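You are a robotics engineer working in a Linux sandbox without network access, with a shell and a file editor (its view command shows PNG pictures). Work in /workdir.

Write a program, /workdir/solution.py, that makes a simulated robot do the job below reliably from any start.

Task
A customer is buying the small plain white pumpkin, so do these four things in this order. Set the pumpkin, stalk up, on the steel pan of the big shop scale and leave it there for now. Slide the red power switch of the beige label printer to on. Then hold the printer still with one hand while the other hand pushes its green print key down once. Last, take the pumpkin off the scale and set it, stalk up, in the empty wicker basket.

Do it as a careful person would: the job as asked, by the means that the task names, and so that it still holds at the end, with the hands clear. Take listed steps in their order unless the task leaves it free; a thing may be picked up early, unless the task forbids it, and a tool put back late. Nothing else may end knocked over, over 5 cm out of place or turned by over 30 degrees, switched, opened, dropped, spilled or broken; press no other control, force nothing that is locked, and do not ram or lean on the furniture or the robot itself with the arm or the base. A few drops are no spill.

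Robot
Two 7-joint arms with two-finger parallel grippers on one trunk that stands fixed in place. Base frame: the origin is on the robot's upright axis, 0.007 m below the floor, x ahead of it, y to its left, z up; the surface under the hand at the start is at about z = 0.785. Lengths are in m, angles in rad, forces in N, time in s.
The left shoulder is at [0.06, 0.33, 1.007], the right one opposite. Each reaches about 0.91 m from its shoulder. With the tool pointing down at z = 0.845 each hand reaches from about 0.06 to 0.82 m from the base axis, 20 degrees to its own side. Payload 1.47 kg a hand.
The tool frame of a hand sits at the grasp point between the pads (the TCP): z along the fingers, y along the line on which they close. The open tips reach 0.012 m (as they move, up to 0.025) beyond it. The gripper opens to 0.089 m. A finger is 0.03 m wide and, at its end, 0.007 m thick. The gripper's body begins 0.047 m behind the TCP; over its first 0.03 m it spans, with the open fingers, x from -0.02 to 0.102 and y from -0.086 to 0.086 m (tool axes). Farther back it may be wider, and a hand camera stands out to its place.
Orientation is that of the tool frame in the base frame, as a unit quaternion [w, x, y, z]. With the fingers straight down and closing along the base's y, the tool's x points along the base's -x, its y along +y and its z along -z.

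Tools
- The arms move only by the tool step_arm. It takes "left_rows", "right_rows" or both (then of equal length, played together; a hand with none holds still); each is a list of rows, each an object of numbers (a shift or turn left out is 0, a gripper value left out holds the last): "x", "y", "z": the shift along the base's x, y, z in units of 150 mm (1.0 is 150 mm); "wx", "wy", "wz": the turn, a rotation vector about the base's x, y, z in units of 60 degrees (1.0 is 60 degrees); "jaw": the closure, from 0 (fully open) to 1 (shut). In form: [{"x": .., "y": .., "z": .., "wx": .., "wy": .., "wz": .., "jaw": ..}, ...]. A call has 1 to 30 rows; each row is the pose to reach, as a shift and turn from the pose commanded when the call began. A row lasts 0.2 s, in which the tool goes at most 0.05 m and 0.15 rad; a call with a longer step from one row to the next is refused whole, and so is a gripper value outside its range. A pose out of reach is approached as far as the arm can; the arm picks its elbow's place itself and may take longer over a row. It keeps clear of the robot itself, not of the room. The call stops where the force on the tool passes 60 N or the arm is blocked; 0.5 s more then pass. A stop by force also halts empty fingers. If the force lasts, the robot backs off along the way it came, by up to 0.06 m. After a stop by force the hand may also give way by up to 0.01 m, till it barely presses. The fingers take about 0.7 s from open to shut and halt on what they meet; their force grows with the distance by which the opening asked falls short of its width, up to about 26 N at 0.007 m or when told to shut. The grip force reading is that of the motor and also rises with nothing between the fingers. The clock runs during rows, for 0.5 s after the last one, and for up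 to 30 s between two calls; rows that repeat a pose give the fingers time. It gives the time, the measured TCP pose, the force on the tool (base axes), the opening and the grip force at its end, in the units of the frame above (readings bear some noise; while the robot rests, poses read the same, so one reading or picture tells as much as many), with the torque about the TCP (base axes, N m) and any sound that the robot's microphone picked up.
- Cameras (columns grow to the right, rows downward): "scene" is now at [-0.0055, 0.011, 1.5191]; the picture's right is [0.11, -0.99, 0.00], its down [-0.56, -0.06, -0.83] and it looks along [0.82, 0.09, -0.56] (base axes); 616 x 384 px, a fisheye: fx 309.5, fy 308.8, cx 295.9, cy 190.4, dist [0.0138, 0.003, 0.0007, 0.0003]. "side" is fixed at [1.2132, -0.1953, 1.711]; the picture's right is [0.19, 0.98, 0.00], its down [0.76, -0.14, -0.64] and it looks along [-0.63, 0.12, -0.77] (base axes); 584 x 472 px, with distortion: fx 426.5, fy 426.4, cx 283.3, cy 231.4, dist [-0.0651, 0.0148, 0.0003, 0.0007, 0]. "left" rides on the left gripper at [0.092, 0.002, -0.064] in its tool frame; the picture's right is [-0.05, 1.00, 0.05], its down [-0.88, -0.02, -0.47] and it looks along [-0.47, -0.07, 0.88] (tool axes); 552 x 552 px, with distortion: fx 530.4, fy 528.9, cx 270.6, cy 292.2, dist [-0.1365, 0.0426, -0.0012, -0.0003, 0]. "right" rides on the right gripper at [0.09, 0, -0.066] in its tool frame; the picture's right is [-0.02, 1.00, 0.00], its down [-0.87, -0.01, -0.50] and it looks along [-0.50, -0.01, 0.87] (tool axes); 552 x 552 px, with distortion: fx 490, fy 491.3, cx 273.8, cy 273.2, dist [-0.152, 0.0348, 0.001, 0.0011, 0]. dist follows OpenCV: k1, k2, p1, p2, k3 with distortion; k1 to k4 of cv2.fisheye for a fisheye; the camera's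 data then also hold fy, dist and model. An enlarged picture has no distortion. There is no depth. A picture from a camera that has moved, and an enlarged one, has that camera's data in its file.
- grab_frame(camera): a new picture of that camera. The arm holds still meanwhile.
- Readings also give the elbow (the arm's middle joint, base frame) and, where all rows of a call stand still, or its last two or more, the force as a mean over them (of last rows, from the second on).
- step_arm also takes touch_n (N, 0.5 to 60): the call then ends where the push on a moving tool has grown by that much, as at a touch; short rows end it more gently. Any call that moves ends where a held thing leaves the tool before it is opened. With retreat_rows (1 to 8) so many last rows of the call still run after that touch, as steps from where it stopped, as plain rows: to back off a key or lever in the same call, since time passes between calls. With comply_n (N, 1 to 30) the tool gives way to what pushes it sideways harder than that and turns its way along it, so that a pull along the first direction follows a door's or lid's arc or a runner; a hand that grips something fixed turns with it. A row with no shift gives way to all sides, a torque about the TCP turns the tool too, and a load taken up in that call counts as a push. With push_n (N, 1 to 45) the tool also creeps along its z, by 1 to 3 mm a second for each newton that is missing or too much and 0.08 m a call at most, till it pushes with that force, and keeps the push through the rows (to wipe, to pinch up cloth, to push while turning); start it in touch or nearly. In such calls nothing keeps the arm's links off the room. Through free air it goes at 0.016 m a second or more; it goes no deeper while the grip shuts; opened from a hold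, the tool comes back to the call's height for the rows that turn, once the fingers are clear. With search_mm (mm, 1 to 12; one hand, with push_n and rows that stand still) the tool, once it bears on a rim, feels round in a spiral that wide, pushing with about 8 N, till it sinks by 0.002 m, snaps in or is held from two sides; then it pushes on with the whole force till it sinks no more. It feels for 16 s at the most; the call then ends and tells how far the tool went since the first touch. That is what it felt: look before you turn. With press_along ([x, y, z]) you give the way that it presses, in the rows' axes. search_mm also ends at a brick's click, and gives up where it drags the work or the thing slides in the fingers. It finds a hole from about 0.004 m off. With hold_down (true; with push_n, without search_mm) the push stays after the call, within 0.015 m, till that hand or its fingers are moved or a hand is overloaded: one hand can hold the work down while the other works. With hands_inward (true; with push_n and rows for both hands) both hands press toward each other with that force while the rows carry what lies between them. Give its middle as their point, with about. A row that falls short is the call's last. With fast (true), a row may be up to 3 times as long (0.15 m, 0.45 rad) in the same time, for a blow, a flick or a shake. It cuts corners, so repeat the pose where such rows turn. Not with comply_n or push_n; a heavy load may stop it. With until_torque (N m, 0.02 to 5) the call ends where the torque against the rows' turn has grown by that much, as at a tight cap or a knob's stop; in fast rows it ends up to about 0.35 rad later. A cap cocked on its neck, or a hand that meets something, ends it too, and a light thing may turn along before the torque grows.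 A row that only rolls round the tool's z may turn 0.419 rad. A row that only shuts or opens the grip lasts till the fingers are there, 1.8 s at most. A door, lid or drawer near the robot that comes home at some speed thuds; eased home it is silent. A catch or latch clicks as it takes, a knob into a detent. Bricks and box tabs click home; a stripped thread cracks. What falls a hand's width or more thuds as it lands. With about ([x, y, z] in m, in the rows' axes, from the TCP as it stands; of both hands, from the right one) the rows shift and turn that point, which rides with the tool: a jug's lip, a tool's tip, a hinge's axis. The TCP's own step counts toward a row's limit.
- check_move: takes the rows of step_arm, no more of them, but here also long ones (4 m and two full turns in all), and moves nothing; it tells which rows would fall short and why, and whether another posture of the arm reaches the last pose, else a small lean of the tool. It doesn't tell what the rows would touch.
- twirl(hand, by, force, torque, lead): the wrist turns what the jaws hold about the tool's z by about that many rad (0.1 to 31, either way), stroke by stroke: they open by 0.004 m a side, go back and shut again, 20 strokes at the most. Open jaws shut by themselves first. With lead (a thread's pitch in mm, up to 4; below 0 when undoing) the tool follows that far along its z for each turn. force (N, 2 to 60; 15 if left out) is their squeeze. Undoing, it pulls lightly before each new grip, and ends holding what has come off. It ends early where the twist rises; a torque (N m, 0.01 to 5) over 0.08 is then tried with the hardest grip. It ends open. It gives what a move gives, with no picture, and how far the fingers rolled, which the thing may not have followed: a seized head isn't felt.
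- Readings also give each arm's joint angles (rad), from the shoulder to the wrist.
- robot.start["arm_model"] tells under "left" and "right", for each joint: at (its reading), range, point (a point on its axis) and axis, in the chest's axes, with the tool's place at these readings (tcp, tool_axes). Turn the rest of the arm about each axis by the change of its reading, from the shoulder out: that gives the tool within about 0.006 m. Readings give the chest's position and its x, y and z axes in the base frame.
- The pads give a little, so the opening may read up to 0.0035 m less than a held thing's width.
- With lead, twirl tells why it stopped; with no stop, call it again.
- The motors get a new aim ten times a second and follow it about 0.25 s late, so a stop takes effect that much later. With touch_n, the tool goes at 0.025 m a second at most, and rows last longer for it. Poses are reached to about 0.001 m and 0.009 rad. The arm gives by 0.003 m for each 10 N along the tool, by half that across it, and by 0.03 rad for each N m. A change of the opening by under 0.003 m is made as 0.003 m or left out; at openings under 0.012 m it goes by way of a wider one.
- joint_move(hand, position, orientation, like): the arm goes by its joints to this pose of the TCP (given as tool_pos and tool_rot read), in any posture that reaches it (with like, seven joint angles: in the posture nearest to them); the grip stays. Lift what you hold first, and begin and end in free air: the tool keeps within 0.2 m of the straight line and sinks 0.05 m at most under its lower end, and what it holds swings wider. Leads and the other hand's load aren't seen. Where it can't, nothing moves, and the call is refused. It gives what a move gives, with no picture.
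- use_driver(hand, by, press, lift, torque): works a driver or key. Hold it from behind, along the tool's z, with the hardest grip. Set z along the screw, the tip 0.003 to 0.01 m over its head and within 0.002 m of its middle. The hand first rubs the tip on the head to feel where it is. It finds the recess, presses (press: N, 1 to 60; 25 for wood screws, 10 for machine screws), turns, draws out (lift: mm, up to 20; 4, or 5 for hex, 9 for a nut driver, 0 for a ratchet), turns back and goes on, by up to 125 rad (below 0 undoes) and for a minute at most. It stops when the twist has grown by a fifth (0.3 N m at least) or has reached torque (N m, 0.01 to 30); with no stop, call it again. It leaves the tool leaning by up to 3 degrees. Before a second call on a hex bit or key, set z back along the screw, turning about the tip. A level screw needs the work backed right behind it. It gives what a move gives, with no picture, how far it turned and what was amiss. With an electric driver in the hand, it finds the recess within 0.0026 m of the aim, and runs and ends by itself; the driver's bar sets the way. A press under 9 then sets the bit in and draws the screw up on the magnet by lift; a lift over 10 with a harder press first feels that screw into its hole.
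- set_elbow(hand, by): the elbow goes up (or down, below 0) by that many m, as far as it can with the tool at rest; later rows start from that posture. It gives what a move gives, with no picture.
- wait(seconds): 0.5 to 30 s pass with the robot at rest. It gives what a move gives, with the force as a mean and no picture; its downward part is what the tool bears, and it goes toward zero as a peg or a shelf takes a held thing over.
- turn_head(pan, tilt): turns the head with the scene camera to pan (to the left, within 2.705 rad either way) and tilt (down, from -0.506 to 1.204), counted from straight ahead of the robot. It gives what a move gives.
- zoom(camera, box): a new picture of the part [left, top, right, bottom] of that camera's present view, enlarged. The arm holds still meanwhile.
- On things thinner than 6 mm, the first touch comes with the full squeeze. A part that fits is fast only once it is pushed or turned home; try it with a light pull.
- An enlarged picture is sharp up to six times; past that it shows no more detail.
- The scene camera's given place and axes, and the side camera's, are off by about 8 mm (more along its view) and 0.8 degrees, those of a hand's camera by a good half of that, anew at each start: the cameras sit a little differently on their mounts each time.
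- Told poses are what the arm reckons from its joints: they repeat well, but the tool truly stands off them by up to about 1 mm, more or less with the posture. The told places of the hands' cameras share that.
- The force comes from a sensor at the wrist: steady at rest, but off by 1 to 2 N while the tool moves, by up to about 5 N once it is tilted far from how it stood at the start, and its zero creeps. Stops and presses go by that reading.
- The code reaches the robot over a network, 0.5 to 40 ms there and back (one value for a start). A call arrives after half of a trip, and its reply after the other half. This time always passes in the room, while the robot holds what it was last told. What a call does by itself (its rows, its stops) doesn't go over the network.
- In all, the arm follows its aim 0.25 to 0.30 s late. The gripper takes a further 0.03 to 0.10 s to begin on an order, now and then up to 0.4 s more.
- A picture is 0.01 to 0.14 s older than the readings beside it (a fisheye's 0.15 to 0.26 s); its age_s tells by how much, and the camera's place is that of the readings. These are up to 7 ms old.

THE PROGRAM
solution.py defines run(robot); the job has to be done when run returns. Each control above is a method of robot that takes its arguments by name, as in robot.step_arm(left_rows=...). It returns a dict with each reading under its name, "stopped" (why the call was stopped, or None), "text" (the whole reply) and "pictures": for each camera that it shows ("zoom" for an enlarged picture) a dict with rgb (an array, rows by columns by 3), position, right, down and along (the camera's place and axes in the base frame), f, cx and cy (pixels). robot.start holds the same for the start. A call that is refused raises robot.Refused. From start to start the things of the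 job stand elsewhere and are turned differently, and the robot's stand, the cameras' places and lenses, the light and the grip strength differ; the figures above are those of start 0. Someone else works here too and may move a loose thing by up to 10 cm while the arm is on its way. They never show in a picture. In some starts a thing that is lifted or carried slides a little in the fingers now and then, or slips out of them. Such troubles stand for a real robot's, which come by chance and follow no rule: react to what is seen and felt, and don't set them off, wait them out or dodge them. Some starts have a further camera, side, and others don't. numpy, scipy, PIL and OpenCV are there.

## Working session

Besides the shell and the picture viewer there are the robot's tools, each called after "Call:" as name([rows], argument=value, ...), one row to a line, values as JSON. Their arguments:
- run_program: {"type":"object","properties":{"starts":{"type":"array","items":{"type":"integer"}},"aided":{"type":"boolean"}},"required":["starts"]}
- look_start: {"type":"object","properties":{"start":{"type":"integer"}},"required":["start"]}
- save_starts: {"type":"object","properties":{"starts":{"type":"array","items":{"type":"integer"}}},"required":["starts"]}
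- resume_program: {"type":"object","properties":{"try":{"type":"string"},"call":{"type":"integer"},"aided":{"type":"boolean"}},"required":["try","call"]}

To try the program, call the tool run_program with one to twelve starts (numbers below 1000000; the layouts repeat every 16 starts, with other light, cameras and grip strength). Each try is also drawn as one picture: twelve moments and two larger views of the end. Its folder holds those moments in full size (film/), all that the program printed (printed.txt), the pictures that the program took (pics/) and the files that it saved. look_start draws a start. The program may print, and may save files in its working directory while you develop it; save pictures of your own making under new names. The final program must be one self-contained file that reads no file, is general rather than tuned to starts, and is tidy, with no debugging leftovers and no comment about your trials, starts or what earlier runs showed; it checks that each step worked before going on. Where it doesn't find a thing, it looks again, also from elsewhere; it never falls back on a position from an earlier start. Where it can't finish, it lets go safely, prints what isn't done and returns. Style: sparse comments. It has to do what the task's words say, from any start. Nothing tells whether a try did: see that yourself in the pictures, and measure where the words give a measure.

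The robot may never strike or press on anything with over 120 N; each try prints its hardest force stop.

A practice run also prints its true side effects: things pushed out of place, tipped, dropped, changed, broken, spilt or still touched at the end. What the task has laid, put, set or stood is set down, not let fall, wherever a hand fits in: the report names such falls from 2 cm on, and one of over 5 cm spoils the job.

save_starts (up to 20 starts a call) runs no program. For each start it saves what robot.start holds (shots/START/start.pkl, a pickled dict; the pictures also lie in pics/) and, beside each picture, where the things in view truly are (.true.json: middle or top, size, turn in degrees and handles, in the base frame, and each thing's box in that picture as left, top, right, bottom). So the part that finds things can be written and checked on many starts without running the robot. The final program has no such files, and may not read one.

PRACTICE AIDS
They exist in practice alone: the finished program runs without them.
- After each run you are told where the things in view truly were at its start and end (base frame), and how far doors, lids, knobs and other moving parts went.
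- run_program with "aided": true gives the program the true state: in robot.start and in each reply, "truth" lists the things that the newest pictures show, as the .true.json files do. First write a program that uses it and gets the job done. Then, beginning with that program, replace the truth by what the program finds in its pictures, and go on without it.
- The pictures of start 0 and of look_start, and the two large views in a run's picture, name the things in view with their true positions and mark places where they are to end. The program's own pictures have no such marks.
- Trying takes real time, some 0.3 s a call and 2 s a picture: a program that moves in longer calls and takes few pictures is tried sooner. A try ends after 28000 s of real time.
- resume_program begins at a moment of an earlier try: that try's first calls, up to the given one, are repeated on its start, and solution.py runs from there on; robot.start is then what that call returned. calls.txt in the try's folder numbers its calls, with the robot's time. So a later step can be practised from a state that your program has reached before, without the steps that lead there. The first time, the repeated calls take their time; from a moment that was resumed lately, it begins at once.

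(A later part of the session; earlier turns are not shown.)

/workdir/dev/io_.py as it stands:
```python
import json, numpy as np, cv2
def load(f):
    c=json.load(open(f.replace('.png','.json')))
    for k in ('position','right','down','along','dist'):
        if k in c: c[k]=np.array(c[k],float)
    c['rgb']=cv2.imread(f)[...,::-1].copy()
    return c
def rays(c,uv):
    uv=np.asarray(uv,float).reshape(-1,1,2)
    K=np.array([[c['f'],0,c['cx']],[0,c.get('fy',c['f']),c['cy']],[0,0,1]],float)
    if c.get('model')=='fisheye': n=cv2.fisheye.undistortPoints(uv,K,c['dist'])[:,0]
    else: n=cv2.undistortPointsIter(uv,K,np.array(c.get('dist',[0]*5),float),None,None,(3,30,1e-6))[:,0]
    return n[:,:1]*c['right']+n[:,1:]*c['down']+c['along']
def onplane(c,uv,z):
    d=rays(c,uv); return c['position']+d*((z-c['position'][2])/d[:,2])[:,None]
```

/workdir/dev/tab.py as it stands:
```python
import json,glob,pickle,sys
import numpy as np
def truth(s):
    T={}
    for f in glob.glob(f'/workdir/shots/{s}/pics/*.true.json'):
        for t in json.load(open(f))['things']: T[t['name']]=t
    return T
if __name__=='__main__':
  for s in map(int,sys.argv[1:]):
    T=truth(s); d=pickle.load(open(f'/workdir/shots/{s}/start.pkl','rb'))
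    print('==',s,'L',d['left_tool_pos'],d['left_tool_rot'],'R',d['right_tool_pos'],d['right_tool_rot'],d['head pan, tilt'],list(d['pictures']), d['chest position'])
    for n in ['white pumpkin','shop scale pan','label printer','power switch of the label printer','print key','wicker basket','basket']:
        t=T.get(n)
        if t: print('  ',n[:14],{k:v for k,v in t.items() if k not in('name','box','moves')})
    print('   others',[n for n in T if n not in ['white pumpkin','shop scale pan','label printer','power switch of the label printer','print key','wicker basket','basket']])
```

```bash
cd /workdir && cat src/5_job.py
```

```text
# ---------------------------------------------------------------- the job

class Job:
    def __init__(self, robot):
        self.readings = dict(robot.start)
        self.arms = [Arm(robot, name, self.readings) for name in ("right", "left")]
        self.room, self.things, self.jammed = None, {}, []

    def look_around(self):
        relief = survey(self.arms)
        counter, scale = relief.corner[2], find_scale(relief)
        printer = scale and find_printer(relief.views, counter, scale.size)
        basket = printer and find_basket(relief, printer.size)
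        pumpkin = basket and best_of((found for support in (0, BASKET_FLOOR, PAN_TOP * scale.size)
                                      for found in find_pumpkins(relief.views, counter + support, printer.size)), .3)
        if not pumpkin:
            raise Trouble("not all things of the job are to be seen")
        self.room = Room(relief, scale=scale, basket=basket, printer=printer, pumpkin=pumpkin)
        self.things = self.room.things

    # ---- getting about

    def other(self, arm):
        return self.arms[arm is self.arms[0]]

    def other_balls(self, arm):
        other = self.other(arm)
        return other.chain.balls(other.angles, other.hand)

    def follow_route(self, arm, pose):
        for margin in (.05, .025, .008):
            path = self.room.route(arm.chain, arm.pose, pose, arm.hand, margin, self.other_balls(arm))
            if path:
                rise = path[:1] if arm.distance_to(path[0]) > .002 else []
                legs = (rise, .02), (path[1:], .045), ([pose], .02)
                return all(arm.go(*leg, step=step) for leg, step in legs if leg)
        return False

    def travel(self, arm, pose):
        """Bring the empty hand to a pose, unwinding the arm if need be; False if there is no way."""
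        there = not arm.wound and self.follow_route(arm, pose)
        if arm.wound:
            self.park(arm)
            there = self.follow_route(arm, pose)
        return there

    def park(self, arm):
        rest = arm.rest(self.room.counter)
        if arm.distance_to(rest) > .02 and not self.follow_route(arm, rest):
            arm.move((at_height(arm.pose[0], rest[0][2]), arm.pose[1]))
        if arm.distance_to(rest) > .02 or abs(arm.angles[2]) > .5:
            arm.swing(rest)

    def look_down(self, spot, height):
        """A picture from as nearly straight above a spot as a hand gets."""
        arms = sorted(self.arms, key=lambda arm: apart(arm.chain.shoulder, spot) + apart(arm.pose[0], spot))
        offsets = sorted(itertools.product((0, .02, .05, .1, .2), (0, .06, -.05, .13, .2)),
                         key=lambda offset: 2 * offset[0] + abs(offset[1]))
        for (nearer, rise), arm, swivel in itertools.product(offsets, arms, (0, .7, -.7)):
            out = heading(spot - arm.chain.shoulder)
            pose = arm.viewing(spot + yawed(out) @ (-nearer, 0, height + rise), spot, out + swivel)
            if arm.chain.spare_reach(pose) > .008 and self.room.clearance(placed(OPEN_HAND, pose)) > .03:
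                self.park(self.other(arm))
                if self.travel(arm, pose):
                    if arm.hand is not OPEN_HAND:
                        arm.jaw(0)
                    return arm.look()
        return None

    def search(self, name, find):
        """Find a thing anew from straight above it, looking farther round as need be."""
        last = self.things[name].foot
        spots = [(last, .27), (last, .45)] + [(last + aside, .45) for aside in ring(.2, 0, 6)]
        for spot, height in spots:
            for _ in range(3):
                view = self.look_down(spot, height)
                found = view and find(view)
                if not found:
                    break
                self.things[name] = found
                if apart(found.foot, spot) < .02 and height < .3:
                    return found, view
                spot, height = found.foot, .27
        raise Trouble(f"the {name} is not to be found")

    # ---- the pumpkin

    def support_under(self, place, margin=0.0):
        """What would bear a thing at this place, and its height."""
        for name, half, top in (("scale", PAN_HALF, PAN_TOP), ("basket", BASKET_HALF, BASKET_FLOOR)):
            if (abs(self.things[name].local(place)[:2]) < half - margin).all():
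                return name, self.things[name].at(top * UP)[2]
        return "counter", self.room.counter

    def pumpkin_in(self, view):
        """The pumpkin in a view from above. Off the counter, its apparent size tells how high it stands."""
        known, counter = self.things["pumpkin"], self.room.counter
        for support in (known.foot[2], *(counter + np.arange(0, .12, .018))):
            found = best_of(find_pumpkins([view], support, known.size), .55)
            if found and abs(found.size / known.size - 1) < .06:
                middle = view.place + (found.at(WAIST) - view.place) * known.size / found.size
                foot = middle - known.size * WAIST
                if abs(foot[2] - counter) < .007 and support == counter:
                    return found
                return replace(found, foot=foot, size=known.size)
        return None

    def placings(self, feet, centre, spread):
        """The pumpkin at each of these feet and turned every way; the nearer to centre, the better."""
        return [Thing(foot, yaw, self.things["pumpkin"].size, -(apart(foot, centre) / spread) ** 2)
                for foot in feet for yaw in np.arange(24) * np.pi / 12]

    def pan_site(self):
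        scale = self.things["scale"]
        return self.placings(scale.at(grid((-.04, -.02, 0), np.linspace(-.07, .07, 5), PAN_TOP)), scale.foot, .09)

    def basket_site(self):
        basket = self.things["basket"]
        feet = basket.at(grid((-.025, 0, .025), np.linspace(-.06, .06, 5), BASKET_FLOOR))
        return self.placings(feet, basket.foot, .12)

    def counter_site(self):
        middle = self.things["scale"].foot * [.6, 0, 1]
        return self.placings(sorted(self.room.bare, key=partial(apart, middle))[:16], middle, .4)

    def carry_path(self, arm, grip, goal):
        """Poses from where the pumpkin stands to goal, or None."""
        other = self.other(arm)
        parked = other.chain.balls(other.chain.posture(other.rest(self.room.counter)), OPEN_HAND)
        start, end = grip.on(self.things["pumpkin"]), grip.on(goal)
        lifted, poised = moved(start, .035 * UP), moved(end, .035 * UP)
        route = self.room.route(arm.chain, lifted, poised, grip.loaded, .03, parked, ["pumpkin"])
        return route and [start, lifted, *route, poised, end]

    def plan(self, site, later_site):
        pumpkin = self.things["pumpkin"]
        grips = [Grip(pumpkin.size, *way) for way in itertools.product(WIDTHS, (1, -1), TILTS)]
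        grips = [grip for grip in grips if grip.cost < np.inf]
        for grip in grips:
            grip.cost += 2 * sum(grip.lean <= lean + 4 + 10 * (lean < 10) for lean in self.jammed)
        for sites in ((site, later_site), (self.counter_site(), site)):
            for arm, grip, goal in transfers(self.room, self.arms, grips, pumpkin, *sites) if sites[0] else ():
                path = self.carry_path(arm, grip, goal)
                if path:
                    self.park(self.other(arm))
                    if self.travel(arm, backed(grip.on(pumpkin), APPROACH)) and arm.reaches(path):
                        return arm, grip, path
        raise Trouble("no hand can get at the pumpkin")

    def bring_pumpkin(self, onto, site, later_site=None):
        carried = False
        for attempt in range(8):
            pumpkin, view = self.search("pumpkin", self.pumpkin_in)
            name, level = self.support_under(pumpkin.foot, .04)
            if carried and name == onto:
                if abs(pumpkin.foot[2] - level) > .02 or (onto == "basket" and not amid_wicker(view, pumpkin)):
                    raise Trouble(f"the {onto} is no longer where it was")
                return
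            arm, grip, path = self.plan(site(), later_site and later_site())
            carried = self.pick(arm, grip, .0035 + .001 * attempt) and self.carry(arm, path)
        raise Trouble("the pumpkin doesn't get there")

    def pick(self, arm, grip, tolerance):
        """Take the pumpkin just off its support. Jaws that close too far hold it only by its shoulder."""
        pumpkin = self.things["pumpkin"]
        pose = grip.on(pumpkin)
        arm.jaw(0)
        arm.unladen = arm.steady_force()[2]
        if not arm.move(backed(pose, .06), step=.005, touch_n=4) and stalk_in_place(arm.look(), pumpkin):
            if not arm.move(backed(pose, .018), step=.004, touch_n=5) or arm.distance_to(pose) < .025:
                arm.move(backed(pose, -.005), step=.0012, touch_n=6)
            if (pose[0] - arm.pose[0]) @ pose[1][:, 2] > .005:
                self.jammed.append(grip.lean)
            elif arm.jaw(1) > grip.width - tolerance:
                arm.shift(.012 * UP, step=.004)
                if arm.read("width") > grip.width - tolerance and arm.load() > .6:
                    return True
                self.set_down(arm, pose[0][2])
        self.release(arm)
        return False

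    def carry(self, arm, path):
        """Carry the pumpkin along a path and set it down; False if it slips out."""
        width = arm.read("width")
        stopped = (arm.move(path[1], step=.007) or arm.move(path[2], step=.02)
                   or arm.move(*path[3:-2], step=.02, turn_step=.12) or arm.distance_to(path[-3]) > .02
                   or arm.move(path[-2], step=.005, touch_n=5))
        held = arm.read("width") > width - .02
        if held and stopped:
            passed = np.argmin([arm.distance_to(pose) for pose in path])
            path = path[max(passed - 1, 1)::-1]
            arm.move(*path[:-1], step=.02, turn_step=.12)
        if held:
            self.set_down(arm, path[-1][0][2])
        self.things["pumpkin"].foot = at_height(arm.pose[0], self.support_under(arm.pose[0])[1])
        self.release(arm)
        if held and stopped:
            raise Trouble("the way with the pumpkin is barred")
        return held

    def set_down(self, arm, z):
        """Lower the load till it is borne, at a TCP height of about z."""
        for i in range(30):
            if arm.load() < .4:
                return
            if i % 3 == 0:
                arm.move((at_height(arm.pose[0], z - .015), arm.pose[1]), step=.0012, touch_n=2)
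            arm.shift(-.0012 * UP)
        raise Trouble("nothing bears the pumpkin")

    def release(self, arm):
        """Open and draw back; a pumpkin that sticks between the open jaws is rocked free."""
        arm.jaw(0)
        start = arm.pose
        for _ in range(10):
            place, rot = arm.pose
            arm.move(backed(arm.pose, .008), step=.003)
            if arm.load() > .9:
                arm.move(*[(place - .0008 * i * rot[:, 2], turn(angle * rot[:, 1]) @ rot)
                           for i, angle in enumerate((0, .12, -.12, .12, -.12, 0))], step=.003, turn_step=.08)
            elif arm.distance_to(start) > .014:
                break
        arm.move(backed(start, APPROACH), step=.012)

    def weigh(self):
        self.bring_pumpkin("scale", self.pan_site, self.basket_site)

    def pack(self):
        self.bring_pumpkin("basket", self.basket_site)

    # ---- the printer

    def printer_in(self, view):
        known = self.things["printer"]
        return find_printer([view], self.room.counter, known.size, known)

    def printer_stands(self, arm):
        """Whether this arm's camera sees the printer where it was found."""
        printer = self.things["printer"]
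        now = printer.fitted(partial(printer_score, arm.look(), .003), .001)
        return now.fit > .3 and apart(now.at(KEY), printer.at(KEY)) < .008

    def poise(self, contact):
        if not self.printer_stands(contact.arm):
            return False
        contact.idle = contact.arm.steady_force()
        return not contact.arm.move(contact.poised, step=.005, touch_n=3)

    def take_hold(self, hold, force):
        """Stand the fingers against the printer's side, or press them on its top with this force."""
        arm = hold.arm
        if not hold.way[2]:
            arm.move(hold.pose, step=.002, touch_n=3)
        elif arm.shift(-.016 * UP, step=.0012, touch_n=3) and abs(hold.offset[2]) < .005:
            for _ in range(12):
                if hold.ease(force):
                    break
        else:
            return False
        hold.pose = arm.pose
        return True

    def push_home(self, hold, work, stroke, running):
        """Push a control till, late in its stroke, it resists more than while it ran."""
        arm, clicks = work.arm, work.arm.clicks
        arm.move(work.pose, step=.002)
        for _ in range(45):
            stopped = arm.shift((.002 + work.offset @ work.way) * work.way - work.offset)
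            push, gone = -work.force @ work.way, (work.offset - hold.offset) @ work.way
            if arm.clicks > clicks:
                running = min(running, push)
            elif gone < .55 * stroke:
                running = max(running, push)
            if push > running + 5:
                return True
            if stopped or np.linalg.norm(work.force) > 50 or gone > stroke + .006:
                break
            if np.linalg.norm(hold.offset) > .0015:
                hold.arm.shift(-hold.offset)
        return arm.clicks > clicks

    def let_go(self, hold, work):
        """Take the strain off both hands together where they oppose each other, then draw them away."""
        for contacts in [(work, hold)] if hold.way @ work.way < -.5 else [(work,), (hold,)]:
            contacts = [contact for contact in contacts if contact.idle is not None]
            for _ in range(15):
                if all([contact.ease(0) for contact in contacts]):
                    break
            for contact in contacts:
                contact.arm.shift(-STANDOFF * contact.way, step=.003)
                contact.arm.move(backed(contact.arm.pose, APPROACH), step=.02)

    def work_printer(self, holds, push, stroke, hold_force, least_force):
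        """Hold the printer with one hand and push a control home with the other; False if that didn't work."""
        for hold, work in two_handed(self.room, self.arms, holds, push, stroke):
            self.park(work.arm)
            hold.arm.jaw(1)
            work.arm.jaw(1)
            if self.travel(hold.arm, backed(hold.poised, APPROACH)):
                break
        else:
            raise Trouble("both hands can't get at the printer")
        done = (self.poise(hold) and self.take_hold(hold, hold_force)
                and self.travel(work.arm, backed(work.poised, APPROACH)) and self.poise(work)
                and self.push_home(hold, work, stroke, least_force))
        self.let_go(hold, work)
        return done

    def switch_on(self):
        for force in (0, 0, 12, 24, 36, None):
            printer, view = self.search("printer", self.printer_in)
            if (switch_travel(view, printer) or 0) > .85:
                return
            if force is None:
                raise Trouble("the switch doesn't go to on")
            way, rots = yawed(printer.yaw)[:, 1], finger_postures(printer.yaw)
            holds = [pushing(rots, printer.at(FAR_WALL), -way), pressing(rots, printer.at((.011, .015, PRINTER_TOP)))]
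            self.work_printer(holds, pushing(rots, printer.at(SWITCH_SIDE), way),
                              SWITCH_STROKE * printer.size, 30, force)

    def print_label(self):
        for _ in range(5):
            printer, _ = self.search("printer", self.printer_in)
            rots = finger_postures(printer.yaw)
            holds = [pressing(rots, spot) for spot in printer.at(grid(.011, (-.015, -.04), PRINTER_TOP))]
            if self.work_printer(holds, pressing(rots, printer.at(KEY)), KEY_STROKE * printer.size, 14, 15):
                return
        raise Trouble("the print key doesn't go down")

    def stand_clear(self):
        """Set down what is held, and take both hands away."""
        for arm in self.arms:
            with suppress(Trouble, arm.robot.Refused):
                if self.room and arm.read("width") > .03 and arm.read("grip_force") > 5:
                    self.set_down(arm, self.room.counter)
                    self.release(arm)
                elif self.room and self.room.clearance(placed(arm.hand, arm.pose)) < .02:
                    arm.move(backed(arm.pose, APPROACH), step=.01)
        for arm in sorted(self.arms, key=lambda arm: -arm.side * arm.pose[0][1]) if self.room else ():
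            with suppress(Trouble, arm.robot.Refused):
                self.park(arm)


def run(robot):
    job = Job(robot)
    steps = {"setting the pumpkin on the scale": job.weigh, "switching the printer on": job.switch_on,
             "pushing the print key": job.print_label, "setting the pumpkin in the basket": job.pack}
    for _ in range(4):
        try:
            job.look_around()
            for name in list(steps):
                steps[name]()
                del steps[name]
        except (Trouble, robot.Refused) as trouble:
            print(f"Held up: {trouble}.")
        job.stand_clear()
        if not steps:
            print("Done.")
            return
    print(f"Not done: {', '.join(steps)}.")
```

```bash
cd /workdir && cat dev/build.sh dev/trace.py dev/ed.py dev/show.py dev/crops.py dev/slides.py dev/mk.py dev/t22.py; ls runs | tail -40
```

```text
#!/bin/bash
# build.sh            -> final solution.py
# build.sh f1 f2 ...  -> src + logging wrapper + extra dev files
cd /workdir
if [ $# -eq 0 ]; then cat src/*.py > solution.py; else cat src/*.py "$@" dev/logwrap.py > solution.py; fi
python3 -m py_compile solution.py && wc -l solution.py


import sys as _s
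_T = open('trace.txt', 'w')
def _p(*a):
    print(*a, file=_T, flush=True)
def _wrap(cls, name, after):
    f = getattr(cls, name)
    def g(self, *a, **k):
        r = f(self, *a, **k); after(self, r, *a, **k); return r
    setattr(cls, name, g)
def _where():
    f, n = _s._getframe(3), []
    while f:
        if f.f_code.co_name not in ('g', 'move', 'shift', 'go', 'run', '<module>') and 'self' in f.f_locals: n.append(f.f_code.co_name)
        f = f.f_back
    return '<'.join(n[:2])
def _play(self, r, rows, **k):
    t = self.readings['text']; heard = t[t.find('heard'):].split('\n')[0][:40] if 'heard' in t else ''
    _p('%6.1f' % self.readings['clock'], self.name[0], _where(), len(rows), k or '', 'p', self.pose[0], 'F', np.round(self.read('force'), 1), 'w', self.read('width'), 'oF', np.round(self.readings[('left' if self.name == 'right' else 'right') + '_force']), 'j3 %.1f' % self.angles[2], heard, '' if not r else 'TOUCH' if 'as was asked' in r else 'STOP ' + r[:90])
_wrap(Arm, 'play', _play)
def _plan(self, r, *a):
    arm, g, path = r
    _p('PLAN', arm.name, 'lean', g.lean, 'tilt %d' % np.degrees(np.arccos(-g.rot[2, 2])), 'grasp', g.on(self.things['pumpkin'])[0], 'side %d' % np.sign(g.rot[1, 0]), 'to', path[-1][0], 'top %.3f' % max(p[0][2] for p in path))
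_wrap(Job, 'plan', _plan)
_wrap(Job, 'pumpkin_in', lambda self, r, *a: _p('SEE pumpkin', r and '%s yaw %.0f size %.3f fit %.2f' % (r.foot, np.degrees(wrap(r.yaw - 2.88)), r.size, r.fit)))
_wrap(Job, 'printer_in', lambda self, r, v: _p('SEE printer', r and '%s yaw %.1f size %.3f fit %.2f switch %s' % (r.foot, np.degrees(wrap(r.yaw + 1.571)), r.size, r.fit, switch_travel(v, r))))
def _stands(self, r, arm):
    p = self.things['printer']; n = p.fitted(partial(printer_score, arm.views[-1], .003), .001)
    _p('STANDS', arm.name, r, 'fit %.2f' % n.fit, n.at(KEY) - p.at(KEY))
_wrap(Job, 'printer_stands', _stands)
_survey = survey
def survey(arms):
    _LOG['relief'] = relief = _survey(arms)
    _LOG['mounts'] = [a.mount.copy() for a in arms]; _LOG['counter'] = relief.corner[2]
    globals()['_relief'] = _LOG.pop('relief')
    return relief
def _rec(self, r):
    relief = _relief
    _p('SURVEY', 'counter %.4f' % relief.corner[2], *['%s %s %.0f %.3f %.2f;' % (n, t.foot[:2], np.degrees(wrap(t.yaw)), t.size, t.fit) for n, t in self.things.items()])
    h = (self.room.free == 0).sum(2) * self.room.voxel
    a = np.hstack([cv2.resize(relief.skyline()[::-1, ::-1, 2] - relief.corner[2], h.shape[::-1], interpolation=0), h[::-1, ::-1]])
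    cv2.imwrite('sky.png', cv2.resize(cv2.applyColorMap(np.uint8(np.clip(a / .3, 0, 1) * 255), cv2.COLORMAP_TURBO), None, fx=2, fy=2, interpolation=0))
_wrap(Job, 'look_around', _rec)
def _pick(self, r, arm, g, tol):
    pose = g.on(self.things['pumpkin']); s = self.things['pumpkin'].size
    _p('PICK', r, 'lean', g.lean, 'tilt %d' % np.degrees(np.arccos(-g.rot[2, 2])), 'side %d' % np.sign(g.rot[1, 0]), 'size %.3f' % s, 'w/s %.4f' % (arm.read('width') / s), 'off(tool)', np.round(1000 * (arm.pose[0] - pose[0]) @ pose[1], 1), 'grip', arm.read('grip_force'))
_wrap(Job, 'pick', _pick)
def edit(name,*pairs):
    import glob
    p=glob.glob(f'/workdir/src/{name}*')[0]; s=open(p).read()
    for a,b in zip(pairs[::2],pairs[1::2]):
        if isinstance(a,tuple):
            i=s.index(a[0]); j=s.index(a[1],i+1) if a[1] else len(s); s=s[:i]+b+s[j:]
        else:
            assert a in s,('missing',a); s=s.replace(a,b)
    open(p,'w').write(s)
"show.py cols size pattern rundirs... : montage of logged looks whose tag matches"
import sys,pickle,re,cv2,numpy as np
cols,size,pat=int(sys.argv[1]),int(sys.argv[2]),sys.argv[3]; ims=[]
for d in sys.argv[4:]:
    for i,(n,p,r) in enumerate(pickle.load(open(d+'/log.pkl','rb'))['looks']):
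        lab='%s #%d %s %s'%(d.rstrip('/').split('start')[-1],i,n[0],r['tag'])
        if re.search(pat,lab):
            im=cv2.resize(np.uint8(p['rgb'])[...,::-1],(size,size),interpolation=cv2.INTER_AREA); cv2.putText(im,lab,(3,14),0,.45,(0,0,255)); ims.append(im)
ims+=[ims[0]*0]*(-len(ims)%cols)
cv2.imwrite('/workdir/dev/m.png',np.vstack([np.hstack(ims[i:i+cols]) for i in range(0,len(ims),cols)]))
"crops.py rundir x y z [first look index] : crops around a place from all looks that see it"
from off import *
ims=[]
a=sys.argv[1:]
while a:
    d,x,y,z,i0=a[:5]; a=a[5:]; P=np.array([x,y,z],float); L=pickle.load(open(d+'/log.pkl','rb')); c=[]
    for i,(n,pic,r) in enumerate(L['looks']):
        if i<int(i0): continue
        v=View(pic,L['mounts'][n=='left']); u=v.project(P); dist=np.linalg.norm(v.place-P); h=.08*v.lens[0,0]/dist
        if (u>h*.6).all() and (u<600-h*.6).all():
            im=cv2.resize(cv2.getRectSubPix(v.rgb,(int(2*h),int(2*h)),tuple(map(float,u))),(260,260))[...,::-1].copy()
            cv2.putText(im,'#%d %.2f a%d'%(i,dist,np.degrees(np.arccos((v.place-P)[2]/dist))),(3,14),0,.45,(0,0,255)); c.append((dist,i,im))
    ims+=[im for _,_,im in sorted(c)[:6]]
ims+=[ims[0]*0]*(-len(ims)%6)
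cv2.imwrite('/workdir/dev/m.png',np.vstack([np.hstack(ims[i:i+6]) for i in range(0,len(ims),6)]))
import re,glob,sys,numpy as np
for f in sorted(sum((glob.glob(a) for a in sys.argv[1:]),[])):
    o=''; goal=None
    for l in open(f):
        if l.startswith('PLAN'):
            v=re.findall(r'\[([^\]]*)\]',l); g0=np.array(v[0].split(),float); goal=np.array(v[1].split(),float); tag=' '.join(l.split()[2:6]); last=None; ws=[]
        if l.startswith('PICK False'): o+=' | %s nopick'%tag; goal=None
        if ' carry<' in l and goal is not None:
            ws.append(re.search(r' w ([0-9.]+)',l)[1])
            if 'left the tool' in l:
                p=np.array(re.search(r'p \[([^\]]*)\]',l)[1].split(),float); o+=' | %s SLIP %s'%(tag,sorted(set(ws))[1:]); goal=None
        if 'set_down<carry' in l: last=np.array(re.search(r'p \[([^\]]*)\]',l)[1].split(),float)
        if 'jaw<release' in l and goal is not None and last is not None:
            o+=' | %s dz %.1f %s'%(tag,1000*(last-goal)[2],list(dict.fromkeys(ws))); goal=None
    print(f.split('/')[1],o.replace("'",''))
from off import *
import off
def mkjob(d):
    "Job after its survey, from a run's log (or from the old survey runs)"
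    f=d+'/room.pkl'
    J=Job.__new__(Job); J.jammed=[]; J.printed=False
    if '/008_' in d or '/009_' in d:
        arms,T,z,R=cached(d)
    else:
        arms,T=offline(d); L=pickle.load(open(d+'/log.pkl','rb')); z=L['counter']
        for a,m in zip(arms,L['mounts']): a.mount[:]=m
        R=None if os.path.exists(f) else Relief([v for a in arms for v in a.views[1:10]],z,(.1,-.84),(1.06,.84))
    J.arms=arms; J.readings=arms[0].readings
    if not os.path.exists(f):
        off.survey=lambda arms:R
        J.look_around(); D=dict(J.room.__dict__); D['things']={k:dict(t.__dict__) for k,t in J.things.items()}; D['free']=np.float16(D['free'])
        pickle.dump(D,open(f,'wb'))
    D=pickle.load(open(f,'rb')); D['things']={k:Thing(**t) for k,t in D['things'].items()}; D['free']=np.float64(D['free'])
    J.room=Room.__new__(Room); J.room.__dict__.update(D); J.things=J.room.things
    return J,T
def desc(arm,pose):
    z=pose[1][:,2]; return '%s tilt%2d roll%4.1f sp%.3f'%(arm.name[0],np.degrees(np.arccos(-z[2])),arm.chain.bearing(pose)[1],arm.chain.spare_reach(pose))
import off
from off import *
M=np.array([1,-1,1])
off.PUMPKIN_EDGES=(OUTLINE*M-[0,0,.008],ring(1,0,60)*M); off.STALK=np.array([0,0,.058])
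for d,P,ids,s in (('../runs/019_start46',(.426,-.118,.821),(81,38,82,115,55),1.03),('../runs/017_start37',(.458,-.038,.748),(141,123,133,136),.938)):
    L=pickle.load(open(d+'/log.pkl','rb')); z=L['counter']; A=np.zeros((3,3)); b=np.zeros(3); best=None
    for i,(n,pic,r) in enumerate(L['looks']):
        if i<min(ids)-4: continue
        v=View(pic,L['mounts'][n=='left'])
        if v.place[2]-z<.2: continue
        st,lk=find_stalks(v,z,s); k=np.argmax(lk*(np.linalg.norm(st[:,:2]-P[:2],axis=1)<.02))
        if apart(st[k],P)<.02 and lk[k]>.5:
            u=unit(st[k]-v.place); Q=np.eye(3)-np.outer(u,u); A+=Q; b+=Q@v.place
            if i in ids:
                def score(gap,t): return np.tanh(outline_contrast(v,gap,t)/.25).mean()
                f=best_of((Thing(at_height(P,z),y,s).fitted(partial(score,.0018),.002) for y in np.arange(0,6.28,.15)),-1).fitted(partial(score,.0009),.0005)
                on,*of=(outline_contrast(v,.0009,replace(f,size=f.size*k)) for k in (1,.94,1.06))
                print(i,'likeness %.1f (best other %.1f)'%(lk[k],np.delete(lk,k).max()),f.foot,'yaw %.0f size %.3f fit %.2f'%(np.degrees(wrap(f.yaw)),f.size,np.mean(on>sum(of))),f.local(st[k]))
                best=best or f
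    print('scar',best.local(np.linalg.solve(A,b)))
009_start26
009_start27
009_start28
009_start29
009_start31
010_start13
010_start27
010_start6
011_start27
011_start6
012_start13
012_start6
012_start9
013_start6
014_start14
014_start9
015_start14
016_start32
016_start33
016_start34
016_start35
016_start37
016_start38
017_start33
017_start37
017_start38
017_start39
017_start40
017_start42
018_start40
019_start37
019_start38
019_start40
019_start41
019_start46
020_start37
021_start13
021_start37
021_start38
021_start40
```

```bash
cd /workdir && python3 dev/slides.py 'runs/0*/trace.txt' | cut -c1-260; ls runs/019_start46; cat dev/logwrap.py dev/off.py
```

```text
010_start13  | lean -10 tilt 22 SLIP [0.0808] | lean -20 tilt 27 SLIP []
010_start27 
010_start6 
011_start27 
011_start6 
012_start13 
012_start6  | lean 35 tilt 48 SLIP []
012_start9 
014_start14  | lean 35 tilt 43 nopick
014_start9 
016_start32  | lean 26 tilt 31 dz 0.6 [0.0864] | lean 26 tilt 31 dz 2.5 [0.0861, 0.0858]
016_start33  | lean 0 tilt 36 dz -0.2 [0.0809]
016_start34  | lean 0 tilt 18 dz -0.3 [0.0828] | lean -10 tilt 28 dz -0.9 [0.0832]
016_start35  | lean 10 tilt 20 dz 0.5 [0.0817] | lean 0 tilt 18 dz -0.5 [0.0817]
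016_start37  | lean 0 tilt 26 dz -0.3 [0.0804]
016_start38 
017_start33  | lean 0 tilt 36 dz -0.5 [0.0809] | lean -20 tilt 40 dz -1.0 [0.0821]
017_start37  | lean 0 tilt 26 dz 0.8 [0.0809, 0.0799] | lean -10 tilt 28 SLIP [0.0809]
017_start38  | lean -10 tilt 14 nopick | lean 0 tilt 0 nopick | lean 36 tilt 36 dz -1.0 [0.0816] | lean 22 tilt 34 dz -2.1 [0.0876]
017_start39  | lean 22 tilt 34 nopick | lean 22 tilt 34 dz -0.9 [0.087] | lean 22 tilt 34 dz -2.3 [0.0878]
017_start40  | lean 16 tilt 31 dz 2.3 [0.0816] | lean 0 tilt 26 dz 59.6 [0.082]
017_start42  | lean 0 tilt 26 dz -0.7 [0.08] | lean 0 tilt 26 dz 0.9 [0.08]
019_start37  | lean 0 tilt 26 SLIP [0.0809] | lean 0 tilt 26 SLIP [0.0804] | lean 0 tilt 26 dz -0.5 [0.0809] | lean -10 tilt 28 dz 3.5 [0.0809, 0.0804]
019_start38  | lean 26 tilt 31 dz 4.1 [0.0859, 0.084]
019_start40  | lean 16 tilt 31 SLIP [0.0816] | lean 10 tilt 28 dz 1.2 [0.082] | lean 0 tilt 26 dz 3.3 [0.082, 0.0816]
019_start41  | lean 30 tilt 34 dz -0.8 [0.0876] | lean 30 tilt 34 dz -2.7 [0.0876]
019_start46  | lean 26 tilt 31 SLIP [] | lean 26 tilt 31 dz 0.7 [0.0871] | lean 26 tilt 31 SLIP [0.0871]
020_start37 
021_start13  | lean -10 tilt 20 SLIP [0.0799] | lean -10 tilt 20 dz 1.6 [0.0799] | lean -10 tilt 20 dz 2.2 [0.0805]
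021_start37  | lean 0 tilt 26 dz 4.0 [0.0804, 0.0799] | lean -10 tilt 28 dz 1.5 [0.0804]
021_start38  | lean 26 tilt 31 SLIP [0.0859] | lean 26 tilt 27 dz 1.2 [0.0859, 0.0857] | lean 26 tilt 36 dz 2.1 [0.0864, 0.0852]
021_start40  | lean 16 tilt 23 dz 2.3 [0.0816] | lean 10 tilt 20 dz 1.3 [0.082]
calls.txt
film
film.png
log.pkl
pics
printed.txt
sky.png
solution.py
trace.txt


import pickle as _pickle, time as _time, traceback as _tb, sys as _sys
np.set_printoptions(suppress=True, precision=4, linewidth=200)
_LOG = {'looks': []}
_keep = Arm.keep
def _logged_keep(self, picture):
    if self.views:
        f = _sys._getframe(2)
        r = {k: v for k, v in self.readings.items() if k not in ('pictures', 'arm_model', 'text')}
        r['tag'] = f.f_back.f_code.co_name + '/' + f.f_code.co_name
        _LOG['looks'].append((self.name, picture, r))
    return _keep(self, picture)
Arm.keep = _logged_keep
_run = run
def run(robot):
    _LOG['start'] = dict(robot.start)
    try:
        _run(robot)
    except Exception:
        print(_tb.format_exc()[-1500:])
    finally:
        _pickle.dump(_LOG, open('log.pkl', 'wb'))
import sys,glob,pickle,time,os,re
sys.path.insert(0,'/workdir/dev')
from io_ import load
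from tab import truth
exec(''.join(open(f).read() for f in sorted(glob.glob('/workdir/src/*.py'))))
np.set_printoptions(suppress=True,precision=4,linewidth=200)
def alltruth(s):
    T={}
    for k in (s%16+16,s%16,s): T.update(truth(k))
    return T
def offline(d):
    "arms with all views of a run (fingers taken as open unless a log says otherwise)"
    s=int(d.rstrip('/').split('start')[-1])
    if os.path.exists(d+'/log.pkl'):
        L=pickle.load(open(d+'/log.pkl','rb')); rd=L['start']
    else:
        L=None; rd=pickle.load(open(f'/workdir/shots/{s}/start.pkl','rb'))
    arms=[Arm(None,n,dict(rd)) for n in ('right','left')]
    for a in arms:
        if L:
            for n,pic,r in L['looks']:
                if n==a.name: a.readings.update(r); a.keep(pic).tag=r.get('tag')
            continue
        C=a.pose[1].T@a.views[0].told_axes
        for f in sorted(glob.glob(f'{d}/pics/*_{a.name}.png'))[1:]:
            c=load(f); A=np.column_stack([c[k] for k in ('right','down','along')]); R=A@C.T
            a.readings[a.name+'_tool_pos']=c['position']-R@a.lens_place
            a.readings[a.name+'_tool_rot']=np.roll(Rotation.from_matrix(R).as_quat(),1)
            a.keep(c)
    return arms,alltruth(s)
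def colour(h,top=.28):
    im=cv2.applyColorMap(np.uint8(np.clip(np.nan_to_num(h)/top*255,0,255)),cv2.COLORMAP_TURBO); im[np.isnan(h)]=128; return im

SURVEYS=sorted(glob.glob('/workdir/runs/00[89]_start*'),key=lambda d:int(d.split('start')[-1])%16)
def cached(d):
    "arms (calibrated), truth, counter z, relief"
    arms,T=offline(d); f=d+'/cache.pkl'
    if not os.path.exists(f):
        keep=[a.views for a in arms]
        for a in arms: a.views=a.views[:7]
        z=calibrate(arms); R=Relief([v for a in arms for v in a.views[1:]],z,(.1,-.84),(1.04,.84)); matches.cache_clear()
        D=dict(R.__dict__); D['agreement']=np.float16(D['agreement']); D.pop('views',None)
        pickle.dump((z,[a.mount for a in arms],D),open(f,'wb'))
        for a,k in zip(arms,keep): a.views=k
    z,M,D=pickle.load(open(f,'rb'))
    for a,m in zip(arms,M): a.mount[:]=m
    R=Relief.__new__(Relief); R.__dict__.update(D); R.agreement=np.float32(R.agreement); R.views=[v for a in arms for v in a.views[1:7]]
    return arms,T,z,R
```

```bash
cd /workdir && for f in runs/0*/trace.txt; do if grep -q 'left the tool' $f; then echo == $f; grep -B4 'left the tool' $f | grep -v '^--' | cut -c1-120; fi; done | head -120
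```

```text
== runs/010_start13/trace.txt
 116.7 r pick<bring_pumpkin 20 {'touch_n': 6} p [ 0.3512 -0.3411  0.7455] F [ 0.1  0.  -0.2] w 0.0887  
 118.4 r jaw<pick 2  p [ 0.3517 -0.3412  0.7455] F [-0.2 -0.2 -0.1] w 0.0808  
 120.0 r carry<bring_pumpkin 5  p [ 0.3518 -0.3414  0.7808] F [-0.1  0.1 -2.4] w 0.0808  
 120.8 r carry<bring_pumpkin 1  p [ 0.3519 -0.3414  0.7806] F [ 0.   0.1 -2.6] w 0.0808  
 122.6 r carry<bring_pumpkin 22  p [ 0.4018 -0.3198  0.7936] F [0.6 0.4 5.1] w 0.0  STOP stopped in row 6 (right hand): 
 142.5 r travel<pick 2  p [ 0.3843 -0.3957  0.8278] F [-0.2  0.1 -0.2] w 0.0887  
 144.2 r pick<bring_pumpkin 6 {'touch_n': 4} p [ 0.3803 -0.3814  0.8015] F [-0.1  0.2 -0.2] w 0.0887  
 149.8 r pick<bring_pumpkin 20 {'touch_n': 6} p [ 0.3742 -0.3543  0.749 ] F [-0.2  0.  -0.2] w 0.0887  
 151.5 r jaw<pick 2  p [ 0.3743 -0.3546  0.7491] F [0.  0.  0.1] w 0.0815  
 153.4 r carry<bring_pumpkin 5  p [ 0.3754 -0.3552  0.7862] F [ 0.  -0.6  2.3] w 0.0544  STOP stopped in row 5 (right ha
== runs/012_start6/trace.txt
 310.6 l jaw<pick 2  p [ 0.7635 -0.0381  0.9985] F [ 0.1 -0.3  0.3] w 0.0888  
 312.5 l pick<bring_pumpkin 6 {'touch_n': 4} p [ 0.7822 -0.0482  0.9791] F [0.3 0.  0. ] w 0.0888  
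 318.4 l pick<bring_pumpkin 21 {'touch_n': 6} p [ 0.8216 -0.0713  0.939 ] F [ 0.2 -0.3 -0.1] w 0.0888  
 319.8 l jaw<pick 2  p [ 0.8214 -0.0711  0.939 ] F [-0.3  0.1  2.1] w 0.0789  
 321.6 l carry<bring_pumpkin 5  p [ 0.8214 -0.0702  0.9734] F [-1.2 -0.2  1.8] w 0.0  STOP stopped in row 5 (left hand):
== runs/017_start37/trace.txt
1518.5 r steady_force<load 4  p [ 0.8156 -0.1174  0.8559] F [-0.6  1.1 -2.8] w 0.0809 oF -1  
PICK True lean -10 tilt 28 side 1 grounded False size 0.938 w/s 0.0862 off(tool) [  4.5  -2.4 -10.3] grip 27.7
1519.9 r carry<bring_pumpkin 4  p [ 0.8166 -0.1175  0.8797] F [-0.1  0.7 -2.7] w 0.0809 oF -1  
1520.7 r carry<bring_pumpkin 1  p [ 0.8157 -0.1184  0.888 ] F [-0.4  0.5 -3.7] w 0.0809 oF -1  
1523.0 r carry<bring_pumpkin 22  p [ 0.7449 -0.0411  0.8915] F [-0.4  1.1  0.6] w 0.0528 oF -1  STOP stopped in row 8 (r
== runs/019_start37/trace.txt
 121.4 r pick<bring_pumpkin 3  p [ 0.5748 -0.1673  0.7593] F [ 0.2  0.1 -2.5] w 0.0809 oF [ 1. -0. -0.] j3 0.5  
 122.8 r steady_force<load 4  p [ 0.5752 -0.1677  0.7595] F [ 0.   0.2 -2.4] w 0.0809 oF [ 0.  0. -0.] j3 0.5  
PICK True lean 0 tilt 26 side 1 grounded False size 0.940 w/s 0.0861 off(tool) [  5.9   0.3 -10.7] grip 27.3
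 124.2 r carry<bring_pumpkin 4  p [ 0.5743 -0.1682  0.7817] F [ 0.1  0.1 -2.4] w 0.0809 oF [ 0. -0. -0.] j3 0.4  
 125.3 r carry<bring_pumpkin 2  p [ 0.5747 -0.1674  0.8128] F [ 0.4  0.  -0.5] w 0.0516 oF [ 0. -0. -0.] j3 0.4  STOP st
 162.2 r steady_force<load 4  p [ 0.5489 -0.1977  0.7589] F [ 0.   0.3 -2.5] w 0.0804 oF [ 0. -0. -0.] j3 0.3  
PICK True lean 0 tilt 26 side 1 grounded False size 0.941 w/s 0.0854 off(tool) [  5.4  -0.2 -10.2] grip 27.3
 163.6 r carry<bring_pumpkin 4  p [ 0.5483 -0.1979  0.7819] F [ 0.2  0.2 -2.6] w 0.0804 oF [ 0. -0. -0.] j3 0.2  
 164.3 r carry<bring_pumpkin 1  p [ 0.549  -0.1985  0.7823] F [ 0.2  0.3 -2.7] w 0.0804 oF [ 0. -0. -0.] j3 0.2  
 166.5 r carry<bring_pumpkin 22  p [ 0.6249 -0.1753  0.8414] F [ 0.1  0.2 -0.2] w 0.0 oF [ 0. -0. -0.] j3 -0.1  STOP sto
== runs/019_start40/trace.txt
 122.4 r steady_force<load 4  p [ 0.3245 -0.1596  0.7667] F [-0.2 -0.4 -2.6] w 0.0816 oF [ 0. -0. -0.] j3 -0.2  
PICK True lean 16 tilt 31 side -1 grounded True size 0.954 w/s 0.0856 off(tool) [ 5.6 -3.2 -9.4] grip 23.1
 124.6 r carry<bring_pumpkin 4  p [ 0.324  -0.1602  0.7894] F [-0.3 -0.2 -2.6] w 0.0816 oF [ 0. -0. -0.] j3 -0.2  
 125.7 r carry<bring_pumpkin 1  p [ 0.3239 -0.1597  0.7902] F [-0.1  0.4 -2.4] w 0.0816 oF [ 0. -0.  0.] j3 -0.2  
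 127.2 r carry<bring_pumpkin 22  p [ 0.3992 -0.1474  0.8068] F [0.2 0.4 0. ] w 0.0444 oF [ 0. -0. -1.] j3 -0.2  STOP sto
== runs/019_start46/trace.txt
 129.1 r jaw<pick 2  p [ 0.5173 -0.3279  0.8256] F [-1.2  0.1  7.7] w 0.0871 oF [-0. -0.  0.] j3 1.9  
 130.3 r pick<bring_pumpkin 3  p [ 0.5165 -0.3286  0.8353] F [ 0.2  0.7 -1.6] w 0.0871 oF [-0. -0. -0.] j3 1.9  
 131.6 r steady_force<load 4  p [ 0.5165 -0.3287  0.8349] F [ 0.2  0.4 -2.1] w 0.0871 oF [-0. -0.  0.] j3 1.9  
PICK True lean 26 tilt 31 side 1 grounded True size 1.032 w/s 0.0844 off(tool) [ 3.8  5.4 -5.8] grip 23.9
 133.4 r carry<bring_pumpkin 4  p [ 0.5188 -0.3235  0.87  ] F [ 0.3  0.3 16.5] w 0.0323 oF [-0. -0.  0.] j3 1.7  STOP st
 396.3 r steady_force<load 4  p [ 0.8008 -0.2514  0.9437] F [ 0.1  0.3 -2.3] w 0.0871 oF [0. 0. 0.] j3 0.6  
PICK True lean 26 tilt 31 side 1 grounded True size 1.030 w/s 0.0845 off(tool) [ 2.7  5.5 -6.1] grip 23.3
 397.7 r carry<bring_pumpkin 4  p [ 0.7992 -0.2501  0.9705] F [ 0.   0.1 -2.3] w 0.0871 oF [0. 0. 0.] j3 0.6  
 398.4 r carry<bring_pumpkin 1  p [ 0.7993 -0.2503  0.9698] F [-0.1 -0.1 -2.3] w 0.0871 oF [0. 0. 0.] j3 0.6  
 402.5 r carry<bring_pumpkin 22  p [ 0.6588 -0.0679  0.9789] F [0.1 0.1 0.4] w 0.0 oF [0. 0. 0.] j3 0.9  STOP stopped in
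== runs/021_start13/trace.txt
 142.9 r steady_force<load 4  p [ 0.3533 -0.3358  0.7495] F [-0.1  0.  -2.3] w 0.0799 oF [-0.  0. -0.] j3 -0.2  
PICK True lean -10 tilt 20 side 1 size 0.938 w/s 0.0852 off(tool) [ 3.3 -1.7 -9.6] grip 20.6
 144.3 r carry<bring_pumpkin 4  p [ 0.3525 -0.3362  0.7743] F [-0.3 -0.1 -2.7] w 0.0799 oF [-0.  0. -0.] j3 -0.2  
 145.0 r carry<bring_pumpkin 1  p [ 0.3535 -0.3359  0.7749] F [-0.2  0.2 -2.4] w 0.0799 oF [-0.  0. -0.] j3 -0.2  
 147.1 r carry<bring_pumpkin 22  p [ 0.4225 -0.3061  0.7921] F [-0.3  0.  -0.4] w 0.0 oF [-0.  0. -0.] j3 -0.1  STOP sto
== runs/021_start38/trace.txt
 121.1 r steady_force<load 4  p [ 0.2665 -0.3248  0.8312] F [ 1.1 -0.1 -2.2] w 0.0859 oF [0. 0. 0.] j3 0.1  
PICK True lean 26 tilt 31 side -1 size 1.025 w/s 0.0838 off(tool) [-3.1 -5.1 -9.2] grip 23.3
 122.5 r carry<bring_pumpkin 4  p [ 0.2661 -0.3254  0.8555] F [ 0.6 -0.1 -1.8] w 0.0859 oF [-0. -0. -0.] j3 0.0  
 123.2 r carry<bring_pumpkin 1  p [ 0.2674 -0.3251  0.855 ] F [ 0.7  0.  -2. ] w 0.0859 oF [ 0. -0. -0.] j3 0.0  
 124.6 r carry<bring_pumpkin 22  p [ 0.3117 -0.3094  0.9004] F [ 0.4 -0.2  0.5] w 0.0 oF [ 0. -0. -0.] j3 0.1  STOP stop
```

```bash
cd /workdir/dev && python3 crops.py ../runs/019_start46 .426 -.118 .85 30 ../runs/017_start37 .458 -.038 .78 110 ../runs/021_start38 .2665 -.3248 .83 0 && cat ../runs/019_start46/printed.txt | head
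```

```text
Held up: the pumpkin is not to be found.
Held up: the pumpkin is not to be found.
Held up: the pumpkin is not to be found.
Held up: the pumpkin is not to be found.
Not done: setting the pumpkin in the basket.
```

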